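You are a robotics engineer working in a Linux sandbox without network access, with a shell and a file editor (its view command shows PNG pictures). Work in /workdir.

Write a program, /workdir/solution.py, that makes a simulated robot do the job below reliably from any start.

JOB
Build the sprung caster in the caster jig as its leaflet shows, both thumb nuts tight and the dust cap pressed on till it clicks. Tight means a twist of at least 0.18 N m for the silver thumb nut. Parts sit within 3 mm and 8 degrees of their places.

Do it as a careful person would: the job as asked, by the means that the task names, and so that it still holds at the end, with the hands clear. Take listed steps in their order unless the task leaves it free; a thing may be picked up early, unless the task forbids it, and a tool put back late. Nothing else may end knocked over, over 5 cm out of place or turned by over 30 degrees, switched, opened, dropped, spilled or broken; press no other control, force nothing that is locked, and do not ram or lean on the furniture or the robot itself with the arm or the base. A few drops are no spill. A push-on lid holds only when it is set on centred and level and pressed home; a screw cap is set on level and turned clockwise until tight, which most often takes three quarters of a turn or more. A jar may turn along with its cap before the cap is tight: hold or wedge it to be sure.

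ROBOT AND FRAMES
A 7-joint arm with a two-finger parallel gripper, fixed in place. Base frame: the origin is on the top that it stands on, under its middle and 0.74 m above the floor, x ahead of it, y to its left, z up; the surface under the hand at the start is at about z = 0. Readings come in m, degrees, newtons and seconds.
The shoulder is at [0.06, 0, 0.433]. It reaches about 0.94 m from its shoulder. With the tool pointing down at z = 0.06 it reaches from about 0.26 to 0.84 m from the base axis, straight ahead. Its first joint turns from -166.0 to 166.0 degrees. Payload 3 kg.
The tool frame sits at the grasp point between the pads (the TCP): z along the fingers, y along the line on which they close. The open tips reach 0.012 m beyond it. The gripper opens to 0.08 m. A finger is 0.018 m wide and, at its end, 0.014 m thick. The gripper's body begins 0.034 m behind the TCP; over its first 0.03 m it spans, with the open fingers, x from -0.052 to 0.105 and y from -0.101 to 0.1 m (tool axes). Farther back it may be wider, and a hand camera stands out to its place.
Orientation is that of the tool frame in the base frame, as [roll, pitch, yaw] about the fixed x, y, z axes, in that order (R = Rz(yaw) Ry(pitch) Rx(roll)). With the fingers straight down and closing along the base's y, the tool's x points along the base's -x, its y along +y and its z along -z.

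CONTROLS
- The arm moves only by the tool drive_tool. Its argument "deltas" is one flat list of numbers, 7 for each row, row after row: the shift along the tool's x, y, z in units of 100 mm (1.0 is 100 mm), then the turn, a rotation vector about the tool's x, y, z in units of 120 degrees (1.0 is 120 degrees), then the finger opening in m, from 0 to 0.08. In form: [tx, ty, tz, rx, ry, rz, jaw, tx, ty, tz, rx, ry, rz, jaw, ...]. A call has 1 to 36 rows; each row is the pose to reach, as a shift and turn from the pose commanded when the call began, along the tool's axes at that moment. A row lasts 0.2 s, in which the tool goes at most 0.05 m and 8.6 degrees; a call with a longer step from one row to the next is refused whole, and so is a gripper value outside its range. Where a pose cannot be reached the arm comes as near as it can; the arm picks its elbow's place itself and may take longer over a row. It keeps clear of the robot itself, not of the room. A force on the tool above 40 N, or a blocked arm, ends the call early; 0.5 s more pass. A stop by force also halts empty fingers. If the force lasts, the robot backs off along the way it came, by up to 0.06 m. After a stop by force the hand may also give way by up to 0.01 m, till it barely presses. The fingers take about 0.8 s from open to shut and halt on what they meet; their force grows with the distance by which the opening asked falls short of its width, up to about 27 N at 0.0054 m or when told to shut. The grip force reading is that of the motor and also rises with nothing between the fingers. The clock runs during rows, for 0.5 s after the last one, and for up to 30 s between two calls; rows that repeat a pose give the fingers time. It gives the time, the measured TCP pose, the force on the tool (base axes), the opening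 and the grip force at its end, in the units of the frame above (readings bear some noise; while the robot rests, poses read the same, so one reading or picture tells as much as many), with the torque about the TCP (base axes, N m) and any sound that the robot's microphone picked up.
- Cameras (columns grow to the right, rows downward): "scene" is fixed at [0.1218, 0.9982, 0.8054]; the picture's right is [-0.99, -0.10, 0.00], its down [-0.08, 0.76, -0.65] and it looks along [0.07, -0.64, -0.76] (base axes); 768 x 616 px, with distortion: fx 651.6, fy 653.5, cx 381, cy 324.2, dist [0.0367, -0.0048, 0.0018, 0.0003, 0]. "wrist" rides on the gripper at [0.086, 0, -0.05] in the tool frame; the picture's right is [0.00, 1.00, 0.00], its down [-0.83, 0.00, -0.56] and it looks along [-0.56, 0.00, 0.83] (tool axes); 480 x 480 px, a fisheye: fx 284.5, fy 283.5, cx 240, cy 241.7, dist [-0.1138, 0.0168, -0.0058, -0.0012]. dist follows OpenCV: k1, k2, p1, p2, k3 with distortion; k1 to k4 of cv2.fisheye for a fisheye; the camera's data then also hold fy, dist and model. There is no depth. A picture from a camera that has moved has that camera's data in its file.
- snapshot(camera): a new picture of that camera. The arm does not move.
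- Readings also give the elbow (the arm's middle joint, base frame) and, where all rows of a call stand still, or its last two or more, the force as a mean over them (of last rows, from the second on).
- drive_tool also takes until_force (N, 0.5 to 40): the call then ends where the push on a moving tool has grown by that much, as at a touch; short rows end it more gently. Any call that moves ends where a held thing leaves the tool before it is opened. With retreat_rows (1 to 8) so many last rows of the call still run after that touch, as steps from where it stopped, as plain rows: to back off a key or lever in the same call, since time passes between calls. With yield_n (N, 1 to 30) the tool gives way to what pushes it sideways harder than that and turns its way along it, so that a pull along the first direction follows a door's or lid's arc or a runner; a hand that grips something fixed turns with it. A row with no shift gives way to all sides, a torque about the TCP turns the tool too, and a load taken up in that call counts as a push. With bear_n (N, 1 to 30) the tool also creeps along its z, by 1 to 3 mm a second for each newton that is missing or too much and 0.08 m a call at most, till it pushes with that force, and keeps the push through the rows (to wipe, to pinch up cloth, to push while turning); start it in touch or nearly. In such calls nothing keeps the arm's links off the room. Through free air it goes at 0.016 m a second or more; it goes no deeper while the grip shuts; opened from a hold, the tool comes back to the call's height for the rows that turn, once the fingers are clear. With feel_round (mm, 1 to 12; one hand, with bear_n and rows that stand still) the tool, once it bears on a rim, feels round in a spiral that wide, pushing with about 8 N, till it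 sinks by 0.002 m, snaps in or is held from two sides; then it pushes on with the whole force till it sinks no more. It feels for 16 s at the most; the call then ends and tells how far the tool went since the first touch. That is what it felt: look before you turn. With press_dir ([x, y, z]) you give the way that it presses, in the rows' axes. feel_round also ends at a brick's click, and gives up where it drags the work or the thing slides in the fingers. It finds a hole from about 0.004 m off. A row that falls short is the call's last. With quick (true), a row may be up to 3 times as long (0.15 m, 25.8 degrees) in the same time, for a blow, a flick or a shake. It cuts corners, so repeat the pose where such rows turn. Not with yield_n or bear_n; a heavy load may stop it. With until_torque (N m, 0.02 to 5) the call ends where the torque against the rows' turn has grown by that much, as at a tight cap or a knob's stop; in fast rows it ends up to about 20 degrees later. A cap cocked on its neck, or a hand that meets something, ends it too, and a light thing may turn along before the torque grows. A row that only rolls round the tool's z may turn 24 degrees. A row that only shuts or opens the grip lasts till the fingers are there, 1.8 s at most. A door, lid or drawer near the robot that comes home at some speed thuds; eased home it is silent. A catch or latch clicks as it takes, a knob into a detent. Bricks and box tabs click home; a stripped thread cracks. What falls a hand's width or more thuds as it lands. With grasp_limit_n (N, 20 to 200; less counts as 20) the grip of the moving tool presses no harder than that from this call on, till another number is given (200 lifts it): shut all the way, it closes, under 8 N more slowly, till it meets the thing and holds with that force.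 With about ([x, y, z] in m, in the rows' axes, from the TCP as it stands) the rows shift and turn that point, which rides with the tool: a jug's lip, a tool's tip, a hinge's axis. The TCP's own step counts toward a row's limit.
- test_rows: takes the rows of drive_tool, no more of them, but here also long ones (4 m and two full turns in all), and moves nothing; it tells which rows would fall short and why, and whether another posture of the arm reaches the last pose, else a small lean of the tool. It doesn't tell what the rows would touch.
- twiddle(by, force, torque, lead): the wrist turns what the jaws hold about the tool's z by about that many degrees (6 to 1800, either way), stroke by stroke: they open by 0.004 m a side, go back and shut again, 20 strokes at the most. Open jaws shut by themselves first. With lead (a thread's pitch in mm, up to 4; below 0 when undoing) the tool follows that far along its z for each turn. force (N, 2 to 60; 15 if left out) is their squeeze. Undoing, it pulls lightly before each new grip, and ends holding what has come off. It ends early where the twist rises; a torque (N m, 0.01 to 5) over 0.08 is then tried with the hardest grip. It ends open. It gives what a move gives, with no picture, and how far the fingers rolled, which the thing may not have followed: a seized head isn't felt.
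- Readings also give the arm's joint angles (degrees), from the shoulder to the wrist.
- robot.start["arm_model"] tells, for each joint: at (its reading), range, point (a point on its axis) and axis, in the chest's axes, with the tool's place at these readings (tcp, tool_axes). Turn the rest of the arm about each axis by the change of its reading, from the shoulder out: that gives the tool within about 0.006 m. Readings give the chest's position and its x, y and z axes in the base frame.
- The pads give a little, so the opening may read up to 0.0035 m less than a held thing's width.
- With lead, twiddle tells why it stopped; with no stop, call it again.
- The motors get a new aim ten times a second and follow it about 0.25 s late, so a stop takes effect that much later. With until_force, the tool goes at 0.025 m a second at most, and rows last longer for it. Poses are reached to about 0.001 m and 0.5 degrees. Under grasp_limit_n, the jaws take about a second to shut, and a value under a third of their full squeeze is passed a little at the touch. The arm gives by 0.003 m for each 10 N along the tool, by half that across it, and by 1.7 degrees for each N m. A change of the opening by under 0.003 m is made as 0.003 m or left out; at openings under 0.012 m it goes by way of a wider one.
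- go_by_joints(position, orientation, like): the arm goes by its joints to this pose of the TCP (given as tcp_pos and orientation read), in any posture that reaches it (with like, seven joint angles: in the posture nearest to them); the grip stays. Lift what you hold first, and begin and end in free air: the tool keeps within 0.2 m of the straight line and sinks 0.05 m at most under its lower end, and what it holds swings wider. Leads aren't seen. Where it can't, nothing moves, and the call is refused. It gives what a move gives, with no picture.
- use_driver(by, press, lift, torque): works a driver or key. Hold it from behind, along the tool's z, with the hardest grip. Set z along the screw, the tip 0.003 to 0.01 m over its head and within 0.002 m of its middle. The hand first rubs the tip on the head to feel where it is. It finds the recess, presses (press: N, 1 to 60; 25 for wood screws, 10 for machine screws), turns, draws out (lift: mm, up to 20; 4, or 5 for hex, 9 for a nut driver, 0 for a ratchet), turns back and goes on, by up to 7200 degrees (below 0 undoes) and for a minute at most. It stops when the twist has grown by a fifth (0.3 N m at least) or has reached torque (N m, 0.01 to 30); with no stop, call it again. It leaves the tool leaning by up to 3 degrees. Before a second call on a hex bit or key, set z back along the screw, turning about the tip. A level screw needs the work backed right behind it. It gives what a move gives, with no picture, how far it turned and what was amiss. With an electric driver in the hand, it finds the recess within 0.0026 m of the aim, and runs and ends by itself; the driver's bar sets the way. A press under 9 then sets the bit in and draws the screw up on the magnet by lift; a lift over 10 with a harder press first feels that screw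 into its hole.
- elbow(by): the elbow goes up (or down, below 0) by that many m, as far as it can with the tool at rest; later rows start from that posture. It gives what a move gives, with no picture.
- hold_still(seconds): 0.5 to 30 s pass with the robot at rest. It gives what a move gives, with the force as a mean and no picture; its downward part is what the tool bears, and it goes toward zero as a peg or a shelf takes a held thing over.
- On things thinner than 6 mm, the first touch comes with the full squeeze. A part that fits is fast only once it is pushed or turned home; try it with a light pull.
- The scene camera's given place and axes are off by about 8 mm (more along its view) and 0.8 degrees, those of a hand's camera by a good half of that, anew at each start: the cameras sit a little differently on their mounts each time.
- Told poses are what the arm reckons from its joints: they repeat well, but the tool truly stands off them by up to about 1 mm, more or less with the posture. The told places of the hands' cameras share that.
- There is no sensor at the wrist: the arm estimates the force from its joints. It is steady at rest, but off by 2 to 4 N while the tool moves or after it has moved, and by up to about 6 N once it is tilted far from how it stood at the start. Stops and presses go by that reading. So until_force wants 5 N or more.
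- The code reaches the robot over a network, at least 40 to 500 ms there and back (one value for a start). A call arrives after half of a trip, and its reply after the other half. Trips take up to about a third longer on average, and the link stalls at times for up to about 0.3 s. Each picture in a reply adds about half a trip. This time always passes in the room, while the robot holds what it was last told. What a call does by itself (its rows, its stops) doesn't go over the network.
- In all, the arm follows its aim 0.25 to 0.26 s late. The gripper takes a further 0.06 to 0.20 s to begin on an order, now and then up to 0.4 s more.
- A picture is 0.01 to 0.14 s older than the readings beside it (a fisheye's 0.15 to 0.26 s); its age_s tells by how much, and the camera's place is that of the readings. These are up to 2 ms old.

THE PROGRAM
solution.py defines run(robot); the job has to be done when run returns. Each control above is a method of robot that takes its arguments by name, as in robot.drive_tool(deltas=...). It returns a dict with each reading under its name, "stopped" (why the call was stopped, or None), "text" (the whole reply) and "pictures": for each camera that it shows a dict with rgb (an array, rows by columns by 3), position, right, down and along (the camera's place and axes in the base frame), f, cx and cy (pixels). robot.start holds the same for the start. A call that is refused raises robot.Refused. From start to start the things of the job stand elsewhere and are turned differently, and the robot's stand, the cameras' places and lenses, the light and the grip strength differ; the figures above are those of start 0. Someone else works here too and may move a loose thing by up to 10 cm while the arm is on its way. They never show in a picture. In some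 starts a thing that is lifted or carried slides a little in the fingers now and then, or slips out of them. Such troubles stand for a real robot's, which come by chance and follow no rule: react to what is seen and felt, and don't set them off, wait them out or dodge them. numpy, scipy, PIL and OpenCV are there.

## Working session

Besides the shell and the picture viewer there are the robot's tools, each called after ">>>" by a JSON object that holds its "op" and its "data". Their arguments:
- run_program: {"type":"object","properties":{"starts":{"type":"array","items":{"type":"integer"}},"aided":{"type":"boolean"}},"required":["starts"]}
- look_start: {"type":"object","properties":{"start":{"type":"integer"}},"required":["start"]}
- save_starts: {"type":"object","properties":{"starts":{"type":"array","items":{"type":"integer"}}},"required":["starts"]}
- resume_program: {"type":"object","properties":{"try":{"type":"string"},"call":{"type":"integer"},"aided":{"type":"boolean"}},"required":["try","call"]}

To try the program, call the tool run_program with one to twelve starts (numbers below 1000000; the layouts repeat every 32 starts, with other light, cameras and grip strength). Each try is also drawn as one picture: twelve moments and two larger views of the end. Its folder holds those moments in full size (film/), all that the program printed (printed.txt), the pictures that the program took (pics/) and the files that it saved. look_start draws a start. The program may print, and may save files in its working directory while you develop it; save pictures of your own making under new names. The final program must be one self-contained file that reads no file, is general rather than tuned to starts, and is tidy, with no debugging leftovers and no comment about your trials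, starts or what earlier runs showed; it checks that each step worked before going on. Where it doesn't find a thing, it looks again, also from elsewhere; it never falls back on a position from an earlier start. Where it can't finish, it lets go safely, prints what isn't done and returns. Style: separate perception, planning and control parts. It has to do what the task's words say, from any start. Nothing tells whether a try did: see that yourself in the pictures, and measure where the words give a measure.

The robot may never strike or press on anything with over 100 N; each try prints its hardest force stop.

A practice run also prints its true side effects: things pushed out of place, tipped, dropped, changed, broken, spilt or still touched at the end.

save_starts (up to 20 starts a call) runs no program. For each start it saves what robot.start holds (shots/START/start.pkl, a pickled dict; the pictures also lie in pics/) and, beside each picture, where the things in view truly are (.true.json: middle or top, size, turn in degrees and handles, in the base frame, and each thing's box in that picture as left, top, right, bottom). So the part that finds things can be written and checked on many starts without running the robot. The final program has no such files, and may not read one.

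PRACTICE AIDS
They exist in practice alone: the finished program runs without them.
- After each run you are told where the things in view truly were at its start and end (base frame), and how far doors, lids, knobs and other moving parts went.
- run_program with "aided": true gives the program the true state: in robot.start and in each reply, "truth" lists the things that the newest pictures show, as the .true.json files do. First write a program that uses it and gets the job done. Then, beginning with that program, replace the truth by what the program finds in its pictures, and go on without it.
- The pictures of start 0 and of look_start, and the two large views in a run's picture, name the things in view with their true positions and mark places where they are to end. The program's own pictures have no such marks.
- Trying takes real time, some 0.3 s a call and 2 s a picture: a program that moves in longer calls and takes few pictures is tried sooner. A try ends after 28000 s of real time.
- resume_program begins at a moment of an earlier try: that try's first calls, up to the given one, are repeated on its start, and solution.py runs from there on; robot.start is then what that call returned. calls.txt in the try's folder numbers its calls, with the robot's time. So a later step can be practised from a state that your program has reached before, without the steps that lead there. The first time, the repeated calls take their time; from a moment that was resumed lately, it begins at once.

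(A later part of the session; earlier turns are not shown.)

```bash
cd /workdir; grep PROBE runs/043_start*/log.txt | cut -c1-220 | head -120; tail -5 dev/mem.log; sort -k2 -n dev/mem.log | tail -3
```

```text
runs/043_start225/log.txt:[402 t733] PROBE first yaw 29.0 z0.089
runs/043_start225/log.txt:[404 t745] PROBE twiddle 0.22 2.0 the twist at the wrist rose to the torque asked for yaw 30.0 z0.089
runs/043_start225/log.txt:[406 t760] PROBE twiddle 0.3 40.0 the twist at the wrist rose to the torque asked for yaw 29.0 z0.089
runs/043_start225/log.txt:[408 t775] PROBE twiddle 0.4 60.0 None yaw 29.0 z0.089
runs/043_start225/log.txt:[413 t782] PROBE hard 0.3 turned 13.1 stop True m -0.08 -0.12 -0.07 -0.08 gf 23.6 yaw 29.0 z0.089
runs/043_start225/log.txt:[418 t791] PROBE hard 0.6 turned 29.7 stop False m 0.04 0.08 -0.20 -0.15 gf 24.0 yaw 29.0 z0.089
runs/043_start225/log.txt:[426 t799] PROBE steps [-0.15 -0.01 -0.21 -0.38 -0.31 -0.21  0.05] yaw 29.0 z0.089
runs/043_start227/log.txt:[366 t747] PROBE first yaw -4.0 z0.089
runs/043_start227/log.txt:[368 t760] PROBE twiddle 0.22 2.0 the twist at the wrist rose to the torque asked for yaw -3.0 z0.089
runs/043_start227/log.txt:[370 t774] PROBE twiddle 0.3 11.0 the twist at the wrist rose to the torque asked for yaw -3.0 z0.089
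runs/043_start227/log.txt:[372 t790] PROBE twiddle 0.4 60.0 None yaw -5.0 z0.089
runs/043_start227/log.txt:[377 t797] PROBE hard 0.3 turned 2.7 stop True m -0.02 -0.00 -0.03 -0.05 gf 45.1 yaw -4.0 z0.089
runs/043_start227/log.txt:[382 t805] PROBE hard 0.6 turned 12.5 stop True m 0.04 0.08 0.03 0.03 gf 45.4 yaw -4.0 z0.089
runs/043_start227/log.txt:[390 t815] PROBE steps [ 0.03 -0.65 -0.52 -0.47 -0.44 -0.3   0.03] yaw -5.0 z0.089
runs/043_start228/log.txt:[391 t837] PROBE first yaw 155.0 z0.008
runs/043_start228/log.txt:[393 t850] PROBE twiddle 0.22 2.0 the twist at the wrist rose to the torque asked for yaw 155.0 z0.008
runs/043_start228/log.txt:[395 t864] PROBE twiddle 0.3 11.0 the twist at the wrist rose to the torque asked for yaw 155.0 z0.008
runs/043_start228/log.txt:[397 t873] PROBE twiddle 0.4 60.0 None yaw 155.0 z0.008
runs/043_start228/log.txt:[402 t879] PROBE hard 0.3 turned 6.1 stop True m 0.03 0.02 0.07 0.05 gf 30.6 yaw 155.0 z0.008
runs/043_start228/log.txt:[407 t889] PROBE hard 0.6 turned 29.8 stop False m -0.02 -0.01 -0.16 -0.13 gf 31.2 yaw 155.0 z0.008
runs/043_start228/log.txt:[415 t899] PROBE steps [-0.12 -0.07 -0.18 -0.38 -0.39 -0.23  0.04] yaw 155.0 z0.008
runs/043_start242/log.txt:[388 t734] PROBE first yaw -31.0 z0.089
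runs/043_start242/log.txt:[390 t747] PROBE twiddle 0.22 2.0 the twist at the wrist rose to the torque asked for yaw -33.0 z0.089
runs/043_start242/log.txt:[392 t763] PROBE twiddle 0.3 47.0 the twist at the wrist rose to the torque asked for yaw -32.0 z0.089
runs/043_start242/log.txt:[394 t771] PROBE twiddle 0.4 60.0 None yaw -34.0 z0.089
runs/043_start242/log.txt:[399 t776] PROBE hard 0.3 turned 1.1 stop True m -0.02 0.00 0.25 0.17 gf 40.7 yaw -33.0 z0.089
runs/043_start242/log.txt:[404 t784] PROBE hard 0.6 turned 18.9 stop True m 0.14 0.14 -0.05 0.01 gf 40.5 yaw -34.0 z0.089
runs/043_start242/log.txt:[412 t793] PROBE steps [-0.   -0.57 -0.42 -0.29 -0.37 -0.3   0.05] yaw -34.0 z0.089
runs/043_start245/log.txt:[655 t1282] PROBE first yaw -34.0 z0.089
runs/043_start245/log.txt:[657 t1295] PROBE twiddle 0.22 2.0 the twist at the wrist rose to the torque asked for yaw -33.0 z0.089
runs/043_start245/log.txt:[659 t1309] PROBE twiddle 0.3 11.0 the twist at the wrist rose to the torque asked for yaw -34.0 z0.089
runs/043_start245/log.txt:[661 t1323] PROBE twiddle 0.4 60.0 None yaw -35.0 z0.089
runs/043_start245/log.txt:[666 t1330] PROBE hard 0.3 turned 0.5 stop True m -0.06 -0.10 -0.01 0.01 gf 39.1 yaw -34.0 z0.089
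runs/043_start245/log.txt:[671 t1340] PROBE hard 0.6 turned 29.7 stop False m -0.10 -0.09 -0.09 0.01 gf 39.8 yaw -35.0 z0.089
runs/043_start245/log.txt:[679 t1350] PROBE steps [-0.   -0.25 -0.4  -0.58 -0.52 -0.45 -0.03] yaw -35.0 z0.089
runs/043_start247/log.txt:[495 t994] PROBE first yaw 32.0 z0.089
runs/043_start247/log.txt:[497 t1007] PROBE twiddle 0.22 2.0 the twist at the wrist rose to the torque asked for yaw 31.0 z0.089
runs/043_start247/log.txt:[499 t1024] PROBE twiddle 0.3 60.0 None yaw 31.0 z0.089
runs/043_start247/log.txt:[501 t1032] PROBE twiddle 0.4 60.0 None yaw 31.0 z0.089
runs/043_start247/log.txt:[506 t1038] PROBE hard 0.3 turned 3.0 stop True m 0.15 0.15 0.19 0.15 gf 30.2 yaw 31.0 z0.089
runs/043_start247/log.txt:[511 t1046] PROBE hard 0.6 turned 29.7 stop False m 0.09 0.09 0.12 0.20 gf 30.3 yaw 31.0 z0.089
runs/043_start247/log.txt:[519 t1057] PROBE steps [ 0.19 -0.03 -0.23 -0.15  0.01  0.    0.21] yaw 31.0 z0.089
runs/043_start248/log.txt:[579 t1105] PROBE first yaw 165.0 z0.089
runs/043_start248/log.txt:[581 t1118] PROBE twiddle 0.22 2.0 the twist at the wrist rose to the torque asked for yaw 160.0 z0.089
runs/043_start248/log.txt:[583 t1141] PROBE twiddle 0.3 60.0 None yaw 160.0 z0.089
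runs/043_start248/log.txt:[585 t1156] PROBE twiddle 0.4 60.0 None yaw 160.0 z0.089
runs/043_start248/log.txt:[590 t1162] PROBE hard 0.3 turned 0.4 stop True m 0.05 0.03 0.18 0.15 gf 43.1 yaw 160.0 z0.089
runs/043_start248/log.txt:[595 t1171] PROBE hard 0.6 turned 29.9 stop False m 0.13 0.10 0.14 0.14 gf 43.3 yaw 160.0 z0.089
runs/043_start248/log.txt:[603 t1181] PROBE steps [ 0.15 -0.04 -0.33 -0.5  -0.4  -0.26  0.04] yaw 160.0 z0.089
```

```bash
cd /workdir; wc -l src/*; cat src/85_handler.py
```

```text
   231 src/10_geometry.py
   199 src/15_models.py
   208 src/20_view.py
    37 src/25_hand_view.py
    71 src/30_plan_view.py
   216 src/40_bench.py
   229 src/42_finding.py
    77 src/44_tracking.py
    38 src/45_seats.py
    81 src/50_kinematics.py
    68 src/55_clearance.py
   153 src/60_routes.py
   306 src/65_grips.py
   127 src/67_hauls.py
    96 src/70_arm.py
    98 src/75_rig.py
   140 src/80_scout.py
   265 src/85_handler.py
   175 src/90_job.py
  2815 total


# =============================================================================
# Control: handling the parts
# =============================================================================

class Handler:
    """Takes parts, sets them down, puts them into their seats and fastens them."""

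    THREAD_PITCH, TIGHT_TORQUE = 1.25, 0.2

    def __init__(self, rig):
        self.rig, self.arm = rig, rig.arm
        self.grip, self.support = None, 0.0
        self.target, self.short = None, 0.0

    def _move(self, target, speed, **options):
        """A move that has to go through."""
        stop = self.arm.move(target, speed, **options)
        if stop:
            raise Setback(f"the hand was held up: {stop}")

    def _rise(self):
        arm = self.arm
        way = way_in(arm.aim)
        arm.move(moved(arm.aim, way * 0.02), 0.04)
        arm.move(moved(arm.aim, way * (HOVER - 0.02)), rest=2)

    def _descend(self, tool, gently):
        """Bring the open fingers down to this pose; a light touch just before it does no harm."""
        arm, way = self.arm, way_in(tool)
        self._move(moved(tool, way * 0.03), 0.1, rest=1)
        rows = line(arm.aim, moved(tool, way * 0.008), 0.025)
        stop = arm.drive(rows + line(rows[-1], tool, 0.006 if gently else 0.02) + [tool] * 2, until_force=10)
        lag = (tool - arm.tool)[:3, 3]
        if stop and np.linalg.norm(lag) > 0.0025:
            raise Setback(f"the hand was held up: {stop}")
        if not stop and np.linalg.norm(lag) > 0.0012:
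            arm.move(moved(tool, lag), 0.005, rest=1, until_force=6)

    def _close(self, grip):
        if abs(self.arm.grip(0) - grip.width) > 0.004:
            raise Setback(f"the fingers closed to {self.arm.width / MM:.1f} mm instead of {grip.width / MM:.1f}")

    def _open_and_rise(self, opening):
        self.arm.grip(opening)
        self._rise()

    def _check_hold(self):
        """Make sure that the part is still between the fingers. If not, open them, lest they have closed on something else."""
        rig = self.rig
        if rig.held is not None and self.arm.width < self.grip.width - 0.004:
            thing = rig.held
            self.release()
            rig.bench.lose(thing, thing.middle)
            raise Slip(f"the {thing.kind} has slipped out of the fingers")

    def _follow(self, thing, views):
        views.append(self.rig.bench.focus(self.rig.snap(), thing.middle))
        if not track(thing, views):
            thing.steady = False
            raise Setback(f"the {thing.kind} is not where it was")

    def grasp(self, thing, grip, views):
        """Close the fingers on the part. Tells whether the hand could get to it at all."""
        rig, arm, tool = self.rig, self.arm, thing.pose @ grip.tool
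        self.grip, arm.jaw = grip, grip.wide
        if not rig.travel(moved(tool, way_in(tool) * HOVER), onward=[tool]):
            return False
        self._follow(thing, views)
        tool = pose((thing.pose @ grip.tool)[:3, 3], tool[:3, :3]) if grip.style == "rough" else thing.pose @ grip.tool
        try:
            self._descend(moved(tool, -UP * SINK.get(thing.kind, 0)), gently=grip.style == "rough" or thing.kind in SINK)
            self._follow(thing, views)
            self._close(grip)
        except Setback:
            thing.steady = False
            thing.failed_grips.append(tool)
            self._open_and_rise(grip.wide)
            raise
        in_hand = inverse(arm.tool) @ thing.pose
        centred = shift(y=-apply(in_hand, grip.tool[:3, 3])[1]) @ in_hand
        rig.held, view = thing, rig.bench.focus(rig.snap(), thing.middle)
        rig.in_hand, self.support = track_in_hand(thing.shape, view, centred, (1, 1, 0.1, 0.5, 0.3, 1.5))
        return True

    def lift(self):
        """Raise the part, by way of a step aside if something hangs over it."""
        rig, arm, thing = self.rig, self.arm, self.rig.held
        rig.bench.empty_holders.add(thing.holder)
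        thing.holder, thing.failed_grips = None, []
        aside = rig.obstacles().way_out(arm.aim, rig.opening, rig.load())
        if aside is not None:
            arm.move(moved(arm.aim, (aside - arm.aim)[2, 3] * UP), 0.02)
            arm.move(aside, 0.02, until_force=10)
        self._rise()
        self._check_hold()

    def release(self):
        """Let go and draw the hand clear, with the wrist turned well back from its stops."""
        rig, arm = self.rig, self.arm
        rig.held.pose, rig.held = arm.tool @ rig.in_hand, None
        self._open_and_rise(self.grip.loose)
        wrist = np.degrees(arm.joints[6])
        if not -185 < wrist < 95:
            rig.travel(arm.aim @ turn("z", np.clip(wrist, -150, 60) - wrist))

    def _look_at_load(self):
        """Take a picture and renew from it how the part sits in the fingers."""
        rig = self.rig
        self._check_hold()
        view, shape = rig.snap(), rig.held.shape
        rig.in_hand, support = track_in_hand(shape, view, rig.in_hand, (0.3, 0.3, 1.5, 0.3, 0.7, 0.3))
        if support < 0.75 * self.support:
            slid, support_if_slid = slid_in_hand(shape, view, rig.in_hand)
            rig.in_hand = slid if support_if_slid > support + 0.15 else rig.in_hand
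        return view.behind(shape, view.tool @ rig.in_hand)

    def park(self, goals):
        """Stand the part on the bench, at the first of the goals that the hand can get to."""
        rig, arm = self.rig, self.arm

        def tool(height):
            return moved(target @ inverse(rig.in_hand), height * UP)

        for target, short in goals[:8]:
            if rig.travel(tool(HOVER), onward=[tool(short)]):
                self._look_at_load()
                self._move(tool(0.006), 0.06, rest=1)
                arm.move(tool(short or -0.002), 0.004, until_force=6)
                self._check_hold()
                rig.held.steady = False
                return self.release()
        raise Setback("there is no way to a free place")

    def haul(self, board, haul):
        """Pull a board along by its peg or rail. Tells whether the hand could get to that at all."""
        rig, arm, tool = self.rig, self.arm, board.pose @ haul.grip.tool
        way = [moved(tool, step) for step in haul.shifts]
        arm.jaw = haul.grip.wide
        if not rig.travel(moved(tool, way_in(tool) * HOVER), onward=way):
            return False
        rig.bench.hauled_from.setdefault(board.kind, board.pose)
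        try:
            self._descend(tool, gently=True)
            self._close(haul.grip)
            arm.drive([row for a, b in zip(way, way[1:]) for row in line(a, b, 0.02)] + way[-1:] * 2, until_force=15)
            rig.bench.move_board(board, haul.motions[np.argmin(distance(haul.shifts, (arm.tool - tool)[:3, 3]))])
        finally:
            self._open_and_rise(haul.grip.wide)
        return True

    def _seat_tool(self, seat, gap):
        """The tool's pose with the part that far out of its seat."""
        home, way = self.rig.bench.home(seat)
        return moved(home @ self.target @ inverse(self.rig.in_hand), way * gap)

    def _gap(self, seat):
        home, way = self.rig.bench.home(seat)
        return float((self.arm.tool @ self.rig.in_hand - home)[:3, 3] @ way)

    def _line_up(self, seat, goals):
        """Bring the part in front of its seat, and measure both from there."""
        rig = self.rig
        for self.target, self.short in goals[:8]:
            if rig.travel(self._seat_tool(seat, seat.lead + 0.012), onward=[self._seat_tool(seat, self.short)]):
                view = self._look_at_load()
                if seat.host != "crown":
                    track_assembly(rig.bench, view, seat)
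                return self._move(self._seat_tool(seat, seat.lead + 0.002), 0.03, rest=1)
        raise Setback(f"there is no way to the {seat.name}'s seat")

    def push(self, seat):
        """Slide the part in, slowly wherever it may touch. Tells whether it got as far as it should."""
        bottom = self.short or seat.bottom
        legs = [(seat.lead - 0.005, 0.004), (bottom + 0.004, 0.01), (bottom - (0.001 if self.short else seat.play), 0.003)]
        for gap, speed in legs:
            if gap < self._gap(seat) and self.arm.move(self._seat_tool(seat, gap), speed, until_force=seat.force):
                break
        self._check_hold()
        return self._gap(seat) < bottom + 0.003

    def _feel(self, seat):
        """With the part resting on a rim, feel round for the way in. Tells whether the part sank; it then counts as lined up."""
        rig, arm, before = self.rig, self.arm, self._gap(seat)
        arm.drive([arm.aim] * 3, bear_n=8, feel_round=3, press_dir=(-rig.bench.home(seat)[1] @ arm.aim[:3, :3]).tolist())
        self._check_hold()
        if self._gap(seat) > before - 0.002:
            return False
        rig.in_hand = inverse(arm.tool) @ self._seat_tool(seat, self._gap(seat)) @ rig.in_hand
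        return True

    def insert(self, seat, goals):
        try:
            for _ in range(3):
                self._line_up(seat, goals)
                if self.push(seat) or (self._feel(seat) and self.push(seat)):
                    return
                self.arm.move(self._seat_tool(seat, seat.lead + 0.012), 0.03)
            raise Setback(f"the {seat.name} jams")
        finally:
            self._check_hold()

    def tamp(self, tools):
        """Press a ring down, with the fingers astride its stud. Returns how far it then stands out."""
        arm = self.arm
        arm.jaw = 0.02
        tool = next((tool for tool in tools[:6] if self.rig.travel(moved(tool, HOVER * UP), onward=[tool])), None)
        if tool is None:
            return 0.0
        try:
            self._move(moved(tool, (self.short + 0.003) * UP), 0.05, rest=1)
            arm.grip(0.0105)
            for force in (10, 20):
                arm.move(moved(tool, -0.008 * UP), 0.004, until_force=force)
                if arm.tool[2, 3] < tool[2, 3] + 0.001:
                    break
            return arm.tool[2, 3] - tool[2, 3]
        finally:
            self._open_and_rise(0.02)

    def _tighten(self):
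        """Turn the nut slowly with the hardest grip. Returns the twist that it stands up to, which falls away as the fingers open."""
        arm = self.arm
        arm.jaw, wrist = arm.width, np.degrees(arm.joints[6])
        arm.move(arm.aim @ turn("z", min(wrist, 50) - wrist))
        arm.grip(0)
        arm.drive([arm.aim @ turn("z", a) for a in range(2, 31, 2)], until_torque=0.45)
        strained = arm.twisting
        arm.grip(self.grip.loose)
        return abs(strained - arm.twisting)

    def screw(self, seat):
        """Run the nut down and tighten it. Tells whether it is tight."""
        arm = self.arm
        for _ in range(6):
            before = arm.tool[2, 3]
            arm.act("twiddle", by=720, force=25, torque=0.22, lead=self.THREAD_PITCH)
            if (arm.reading["stopped"] or before - arm.tool[2, 3] < 0.001) and self._tighten() > self.TIGHT_TORQUE:
                return True
        return False

    def press(self, seat):
        """Press the cap on, harder and harder. Tells whether it clicked."""
        arm = self.arm
        for force in (14, 20, 28):
            arm.move(self._seat_tool(seat, self._gap(seat) - 0.01), 0.004, until_force=force)
            if arm.clicked:
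                return True
        return False

    def put_down(self, seat):
        """Set down whatever the hand still holds."""
        rig = self.rig
        self._check_hold()
        if rig.held is not None:
            self.park(GripPlanner(self.arm.kinematics, rig.bench, rig.held, seat).resting_places(self.grip))

    def let_go_here(self):
        """As a last resort, lower the held part until it rests on something and let go."""
        arm = self.arm
        room = self.rig.obstacles().headroom(arm.aim, self.rig.opening, BARE, self.rig.load())[0]
        arm.move(moved(arm.aim, -UP * max(room - 0.01, 0)), 0.025, until_force=6)
        arm.move(moved(arm.aim, -UP * 0.015), 0.004, until_force=6)
        self.release()
```

```bash
cd /workdir; cat src/90_job.py src/70_arm.py src/75_rig.py; ls -la dev/mem.log; cat dev/guard.sh; pgrep -af guard
```

```text
# =============================================================================
# The job
# =============================================================================

class Job:
    """Builds the caster, seat after seat."""

    def __init__(self, robot):
        self.rig = Rig(robot)
        self.kinematics = self.rig.arm.kinematics
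        self.scout, self.handler = Scout(self.rig), Handler(self.rig)

    @property
    def bench(self):
        return self.rig.bench

    def _planner(self, thing):
        seat = next(seat for seat in self.bench.open_seats() if seat.kind == thing.kind)
        return GripPlanner(self.kinematics, self.bench, thing, seat)

    def _pick_up(self, thing, views, plans):
        """Lift the part by the first of the plans that the arm can follow. Returns that plan, or None."""
        for plan in islice(plans, 6):
            thing.pose = plan.where
            if self.handler.grasp(thing, plan.grip, views):
                self.handler.lift()
                return plan
        return None

    def _park(self, thing, views, plans):
        plan = self._pick_up(thing, views, plans)
        if plan is not None:
            self.handler.park(plan.goals)
        return plan is not None

    def _put_aside(self, thing):
        """Move a part that isn't needed yet to a free place. Tells whether that was done."""
        views = self.scout.inspect(thing)
        planner = self._planner(thing)
        return bool(views) and (self._park(thing, views, planner.by_parking()) or self._park(thing, views, planner.by_rough_grip()))

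    def _haul(self, board, hauls):
        if not any(self.handler.haul(board, haul) for haul in hauls[:40:5]):
            return False
        self.scout.inspect_board(board)
        return True

    def _make_way(self, thing, views):
        """Do one thing toward getting at a part that no proper grip can reach."""
        board = self.bench.board_under(thing)
        if board is not None and self._haul(board, HaulPlanner(self.kinematics, self.bench, board).uncovering(thing)):
            return
        if self._park(thing, views, self._planner(thing).by_rough_grip()):
            return
        if not any(self._put_aside(other) for other in self.bench.parts_near(thing.middle, 0.25) if other is not thing):
            self.bench.doubt(thing)
            raise Setback(f"the hand can't get at the {thing.kind}")

    def _insert(self, thing, seat, plan):
        """Put the held part into its seat. One that slips out in line with the seat may have got there all the same."""
        try:
            self.handler.insert(seat, plan.goals)
        except Slip:
            home, way = self.bench.home(seat)
            if np.linalg.norm(np.cross(thing.middle - apply(home, thing.shape.middle), way)) > 0.01:
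                raise
            self.bench.things.append(thing)

    def _fasten(self, thing, seat):
        """Do what the part needs once it is in its seat, and let go. Tells whether that worked."""
        handler = self.handler
        fasten = {"nut": handler.screw, "cap": handler.press}.get(seat.kind)
        fast = fasten is None or (self.rig.held is not None and fasten(seat))
        if self.rig.held is not None:
            handler.release()
        if seat.top:
            return abs(handler.tamp(GripPlanner(self.kinematics, self.bench, thing, seat).tamping_tools())) < Scout.HOME
        return fast

    def _fit(self, thing, seat, plan):
        """Put the held part into its seat and see that it is home; grip it and try again if it is not."""
        self.rig.arm.clicked = False
        self._insert(thing, seat, plan)
        for _ in range(4):
            fast = self._fasten(thing, seat)
            home, views = self.scout.check(thing, seat)
            if fast and home:
                thing.seat = seat
                return
            thing.pose = thing.pose @ self.handler.target
            if self.handler.short or not self.handler.grasp(thing, plan.grip, views):
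                break
            self.handler.push(seat)
        lifts_off = seat.way[2] and seat.kind != "nut"
        raise (Setback if lifts_off else Impasse)(f"the {seat.name} doesn't go home")

    def fill(self, seat):
        upset = False
        for _ in range(12):
            try:
                self.handler.put_down(seat)
                if upset or seat.host == "crown":
                    self.scout.inspect_host(seat)
                thing, views = self.scout.locate(seat.kind)
                planner, upset = self._planner(thing), False
                plan = self._pick_up(thing, views, planner.direct())
                if plan is not None:
                    return self._fit(thing, seat, plan)
                if not self._park(thing, views, planner.by_parking()):
                    self._make_way(thing, views)
            except Setback as setback:
                print(f"{seat.name}: {setback}")
                upset = True
        raise Impasse(f"the {seat.name} could not be fitted")

    def clear_jig(self):
        """Move away the parts beside the jig that the growing caster would shut in."""
        for thing in self.bench.parts_near(self.bench.jig[:3, 3], 0.2):
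            last_seat = [seat for seat in SEATS if seat.kind == thing.kind][-1]
            later = GripPlanner(self.kinematics, self.bench.foreseen(last_seat), thing, last_seat)
            try:
                if later.difficulty > self._planner(thing).difficulty + 2.5:
                    self._put_aside(thing)
            except Setback as setback:
                print(f"{thing.kind}: {setback}")
                self.handler.put_down(last_seat)

    def put_boards_back(self):
        """Return the boards that were pulled far out of their places. Tells whether none is left so."""
        for _ in range(4):
            planners = [HaulPlanner(self.kinematics, self.bench, b) for b in self.bench.boards() if b.kind in self.bench.hauled_from]
            astray = [planner for planner in planners if planner.is_astray]
            if not astray:
                return True
            try:
                self._haul(astray[0].board, astray[0].returning())
            except Setback as setback:
                print(f"{astray[0].board.kind}: {setback}")
                self.scout.survey()
        return False

    def build(self):
        self.scout.find_jig()
        self.scout.survey()
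        self.clear_jig()
        for seat in SEATS:
            self.fill(seat)
            boards_back = self.put_boards_back()
        if not boards_back:
            raise Setback("a kitting board is still out of its place")

    def stand_down(self):
        """Leave the hand empty and well above the bench."""
        arm = self.rig.arm
        try:
            if self.rig.held is not None:
                self.handler.put_down(self._planner(self.rig.held).seat)
        except Setback:
            if self.rig.held is not None:
                self.handler.let_go_here()
        arm.move(moved(arm.aim, UP * max(0.22 - arm.aim[2, 3], 0)), rest=2)


def run(robot):
    job = Job(robot)
    try:
        job.build()
        print("The caster is built.")
    except (Setback, Impasse, robot.Refused) as reason:
        left = SEATS if job.bench is None else job.bench.open_seats()
        print(f"Not finished: {reason}. Not fitted: {', '.join(seat.name for seat in left) or 'nothing'}.")
    finally:
        job.stand_down()


# =============================================================================
# Control: moving the arm and the gripper
# =============================================================================

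class Setback(Exception):
    """A step didn't work, but may be tried again."""


class Slip(Setback):
    """The part has left the fingers."""


class Impasse(Exception):
    """To go on would do harm."""


class Arm:
    """The robot's controls in terms of poses in the base frame."""

    MAX_ROWS = 36

    def __init__(self, robot):
        self.robot = robot
        self.kinematics = Kinematics(robot.start)
        self.clicked = False
        self._note(robot.start)
        self.aim = self.tool
        self.jaw = float(np.clip(self.width, 0, 0.08))

    def _note(self, reading):
        self.reading = reading
        self.tool = measured_pose(reading)
        self.width = reading["gripper_width"]
        self.force = np.array(reading["wrist_force"])
        self.twisting = float(self.tool[:3, 2] @ reading["moment"])
        self.joints = np.radians(reading["joint angles"])
        self.clicked |= any(sound in str(reading.get("heard")) for sound in ("snap", "click"))
        return reading

    def act(self, control, **arguments):
        """Call a control that moves the arm by itself."""
        reading = self._note(getattr(self.robot, control)(**arguments))
        self.aim = self.tool
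        return reading

    def picture(self, camera):
        return self.robot.snapshot(camera=camera)["pictures"][camera]

    def _deltas(self, path):
        deltas, turned = [], np.zeros(3)
        for step in (inverse(self.aim) @ p for p in path):
            short_way = rotation_vector(step)
            turned = min((short_way, short_way - 360 * unit(short_way)), key=lambda way: distance(way, turned))
            deltas += [*(step[:3, 3] * 10), *(turned / 120), self.jaw]
        return [float(value) for value in deltas]

    def drive(self, path, **options):
        """Go through these poses, one a row. Returns why the arm stopped early, or None."""
        for first in range(0, len(path), self.MAX_ROWS):
            rows = path[first:first + self.MAX_ROWS]
            reading = self._note(self.robot.drive_tool(deltas=self._deltas(rows), **options))
            gap = inverse(rows[-1]) @ self.tool
            astray = np.linalg.norm(gap[:3, 3]) > 0.012 or np.linalg.norm(rotation_vector(gap)) > 4
            if reading["stopped"] or astray or "bear_n" in options:
                self.aim = self.tool
                return reading["stopped"] or ("fell short" if astray and "bear_n" not in options else None)
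            self.aim = rows[-1]
        return None

    def can_drive(self, path):
        """Ask the robot whether it would get through these poses."""
        picked = np.unique(np.linspace(0, len(path) - 1, min(len(path), 30)).round().astype(int))
        try:
            reply = self.robot.test_rows(deltas=self._deltas([path[k] for k in picked]))
        except self.robot.Refused:
            return True
        return "would fall short" not in reply["text"]

    def change_posture(self, joints):
        """Take up these joint angles, which leave the tool where it is."""
        try:
            self.act("go_by_joints", position=list(self.reading["tcp_pos"]), orientation=list(self.reading["orientation"]),
                     like=np.degrees(joints).tolist())
        except self.robot.Refused:
            self.act("elbow", by=0.3)

    def move(self, target, speed=0.15, rest=0, **options):
        return self.drive(line(self.aim, target, speed) + [target] * rest, **options)

    def grip(self, opening, **options):
        """Set the fingers' opening and wait for them."""
        self.jaw = float(np.clip(opening, 0, 0.08))
        self.drive([self.aim] * 3, **options)
        return self.width


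class Rig:
    """The arm with its cameras, moving about the bench without touching anything."""

    def __init__(self, robot):
        self.arm = Arm(robot)
        self.router = Router(self.arm.kinematics)
        self.correction = np.eye(4)
        self.bench = None
        self.held, self.in_hand = None, None

    @property
    def opening(self):
        return max(self.arm.jaw, self.arm.width)

    def obstacles(self):
        return Obstacles(self.bench, (self.held,))

    def headroom(self, tools):
        return self.obstacles().headroom(tools, self.opening, WIDE, self.load())

    def load(self):
        return None if self.held is None else apply(self.in_hand, self.held.shape.points)

    def snap(self):
        """A picture from where the hand is."""
        view = hand_view(self.arm.picture("wrist"), self.arm.tool, self.arm.width, self.correction)
        if self.bench is not None:
            view.blockers += self.bench.blockers()
        return view

    def _straighten(self, may_rise):
        """Bring the elbow and the wrist back to their plain posture if they have wandered. Tells whether it did."""
        arm, kinematics = self.arm, self.arm.kinematics
        for rise in (0, 0.04, 0.08, 0.14) if may_rise else (0,):
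            plain = kinematics.solve(moved(arm.aim, rise * UP))[0]
            if not (np.abs(plain - arm.joints)[[2, 4]] > np.radians([15, 30] if may_rise else [25, 50])).any():
                continue
            swaying = kinematics.chain(np.linspace(arm.joints, kinematics.solve(arm.aim)[0] if rise else plain, 9))[0]
            if np.isfinite(swaying).all() and self.headroom(moved(swaying, rise * UP)).min() > 0.01:
                if rise:
                    arm.move(moved(arm.aim, rise * UP), rest=1)
                arm.change_posture(plain)
                return True
        return False

    def travel(self, goal, onward=()):
        """Go to the goal, if there is a clear way from which the arm could also go onward. Tells whether it went."""
        arm = self.arm
        if self.held is None:
            self._straighten(may_rise=False)
        for last_try in (False, True):
            paths = list(islice(self.router.routes(self.obstacles(), arm.aim, goal, self.opening, self.load()), 3))
            for path in paths:
                if arm.can_drive(path + list(onward)):
                    stop = arm.drive(path + [goal] * 2)
                    if stop:
                        raise Setback(f"the arm stopped on its way: {stop}")
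                    return True
            if last_try or not paths or not self._straighten(may_rise=True):
                return False

    def look(self, point, facing=None, range_=0.17, slant=10.0):
        """A picture of the point from the best place that the hand can get to."""
        facing = heading(-self.arm.aim[:3, 0]) if facing is None else facing
        for tool in self.router.viewpoints(self.obstacles(), point, facing, range_, slant, self.opening)[:10]:
            if self.travel(tool):
                return self.snap()
        raise Setback("there is no place to look from")

    def sweep(self, points, range_):
        """Pictures, one after the other, that between them show nearly all of these points."""
        enough = 0.01 * len(points)
        while len(points) > enough:
            lookouts = self.router.lookouts(self.obstacles(), self.arm.aim, points, range_, self.opening)
            seen = next((seen for tool, seen in lookouts[:10] if seen.sum() > enough / 2 and self.travel(tool)), None)
            if seen is None:
                return
            points = points[~seen]
            yield self.snap()

    def calibrate(self):
        """Look at the jig from several sides, to learn its pose and how the hand's camera sits. Tells whether that worked."""
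        top = apply(self.bench.jig, [0, 0, JIG_TOP * MM])
        bearing = self.arm.kinematics.bearing(top)
        views = []
        for twist, pitch, slant, range_ in ((0, 0, 20, 0.2), (-70, -15, 40, 0.19), (-70, 25, 0, 0.17), (0, 25, 10, 0.16),
                                            (20, -15, 45, 0.2), (80, 20, 5, 0.17), (120, 0, 25, 0.18)):
            tool = looking_at(top, bearing + twist, pitch, slant, range_)
            if self.headroom(tool)[0] > 0 and self.travel(tool):
                views.append(self.snap())
        if len(views) < 4:
            return False
        correction, jig, support = calibrate(views, self.bench.jig)
        if support > 0.5:
            self.correction, self.bench.jig = correction, jig
        return support > 0.5
-rw-r--r-- 1 agent agent 0 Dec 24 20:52 dev/mem.log
#!/bin/bash
# log memory of my own solution processes every 10 s
while true; do
  sleep 10
done
```

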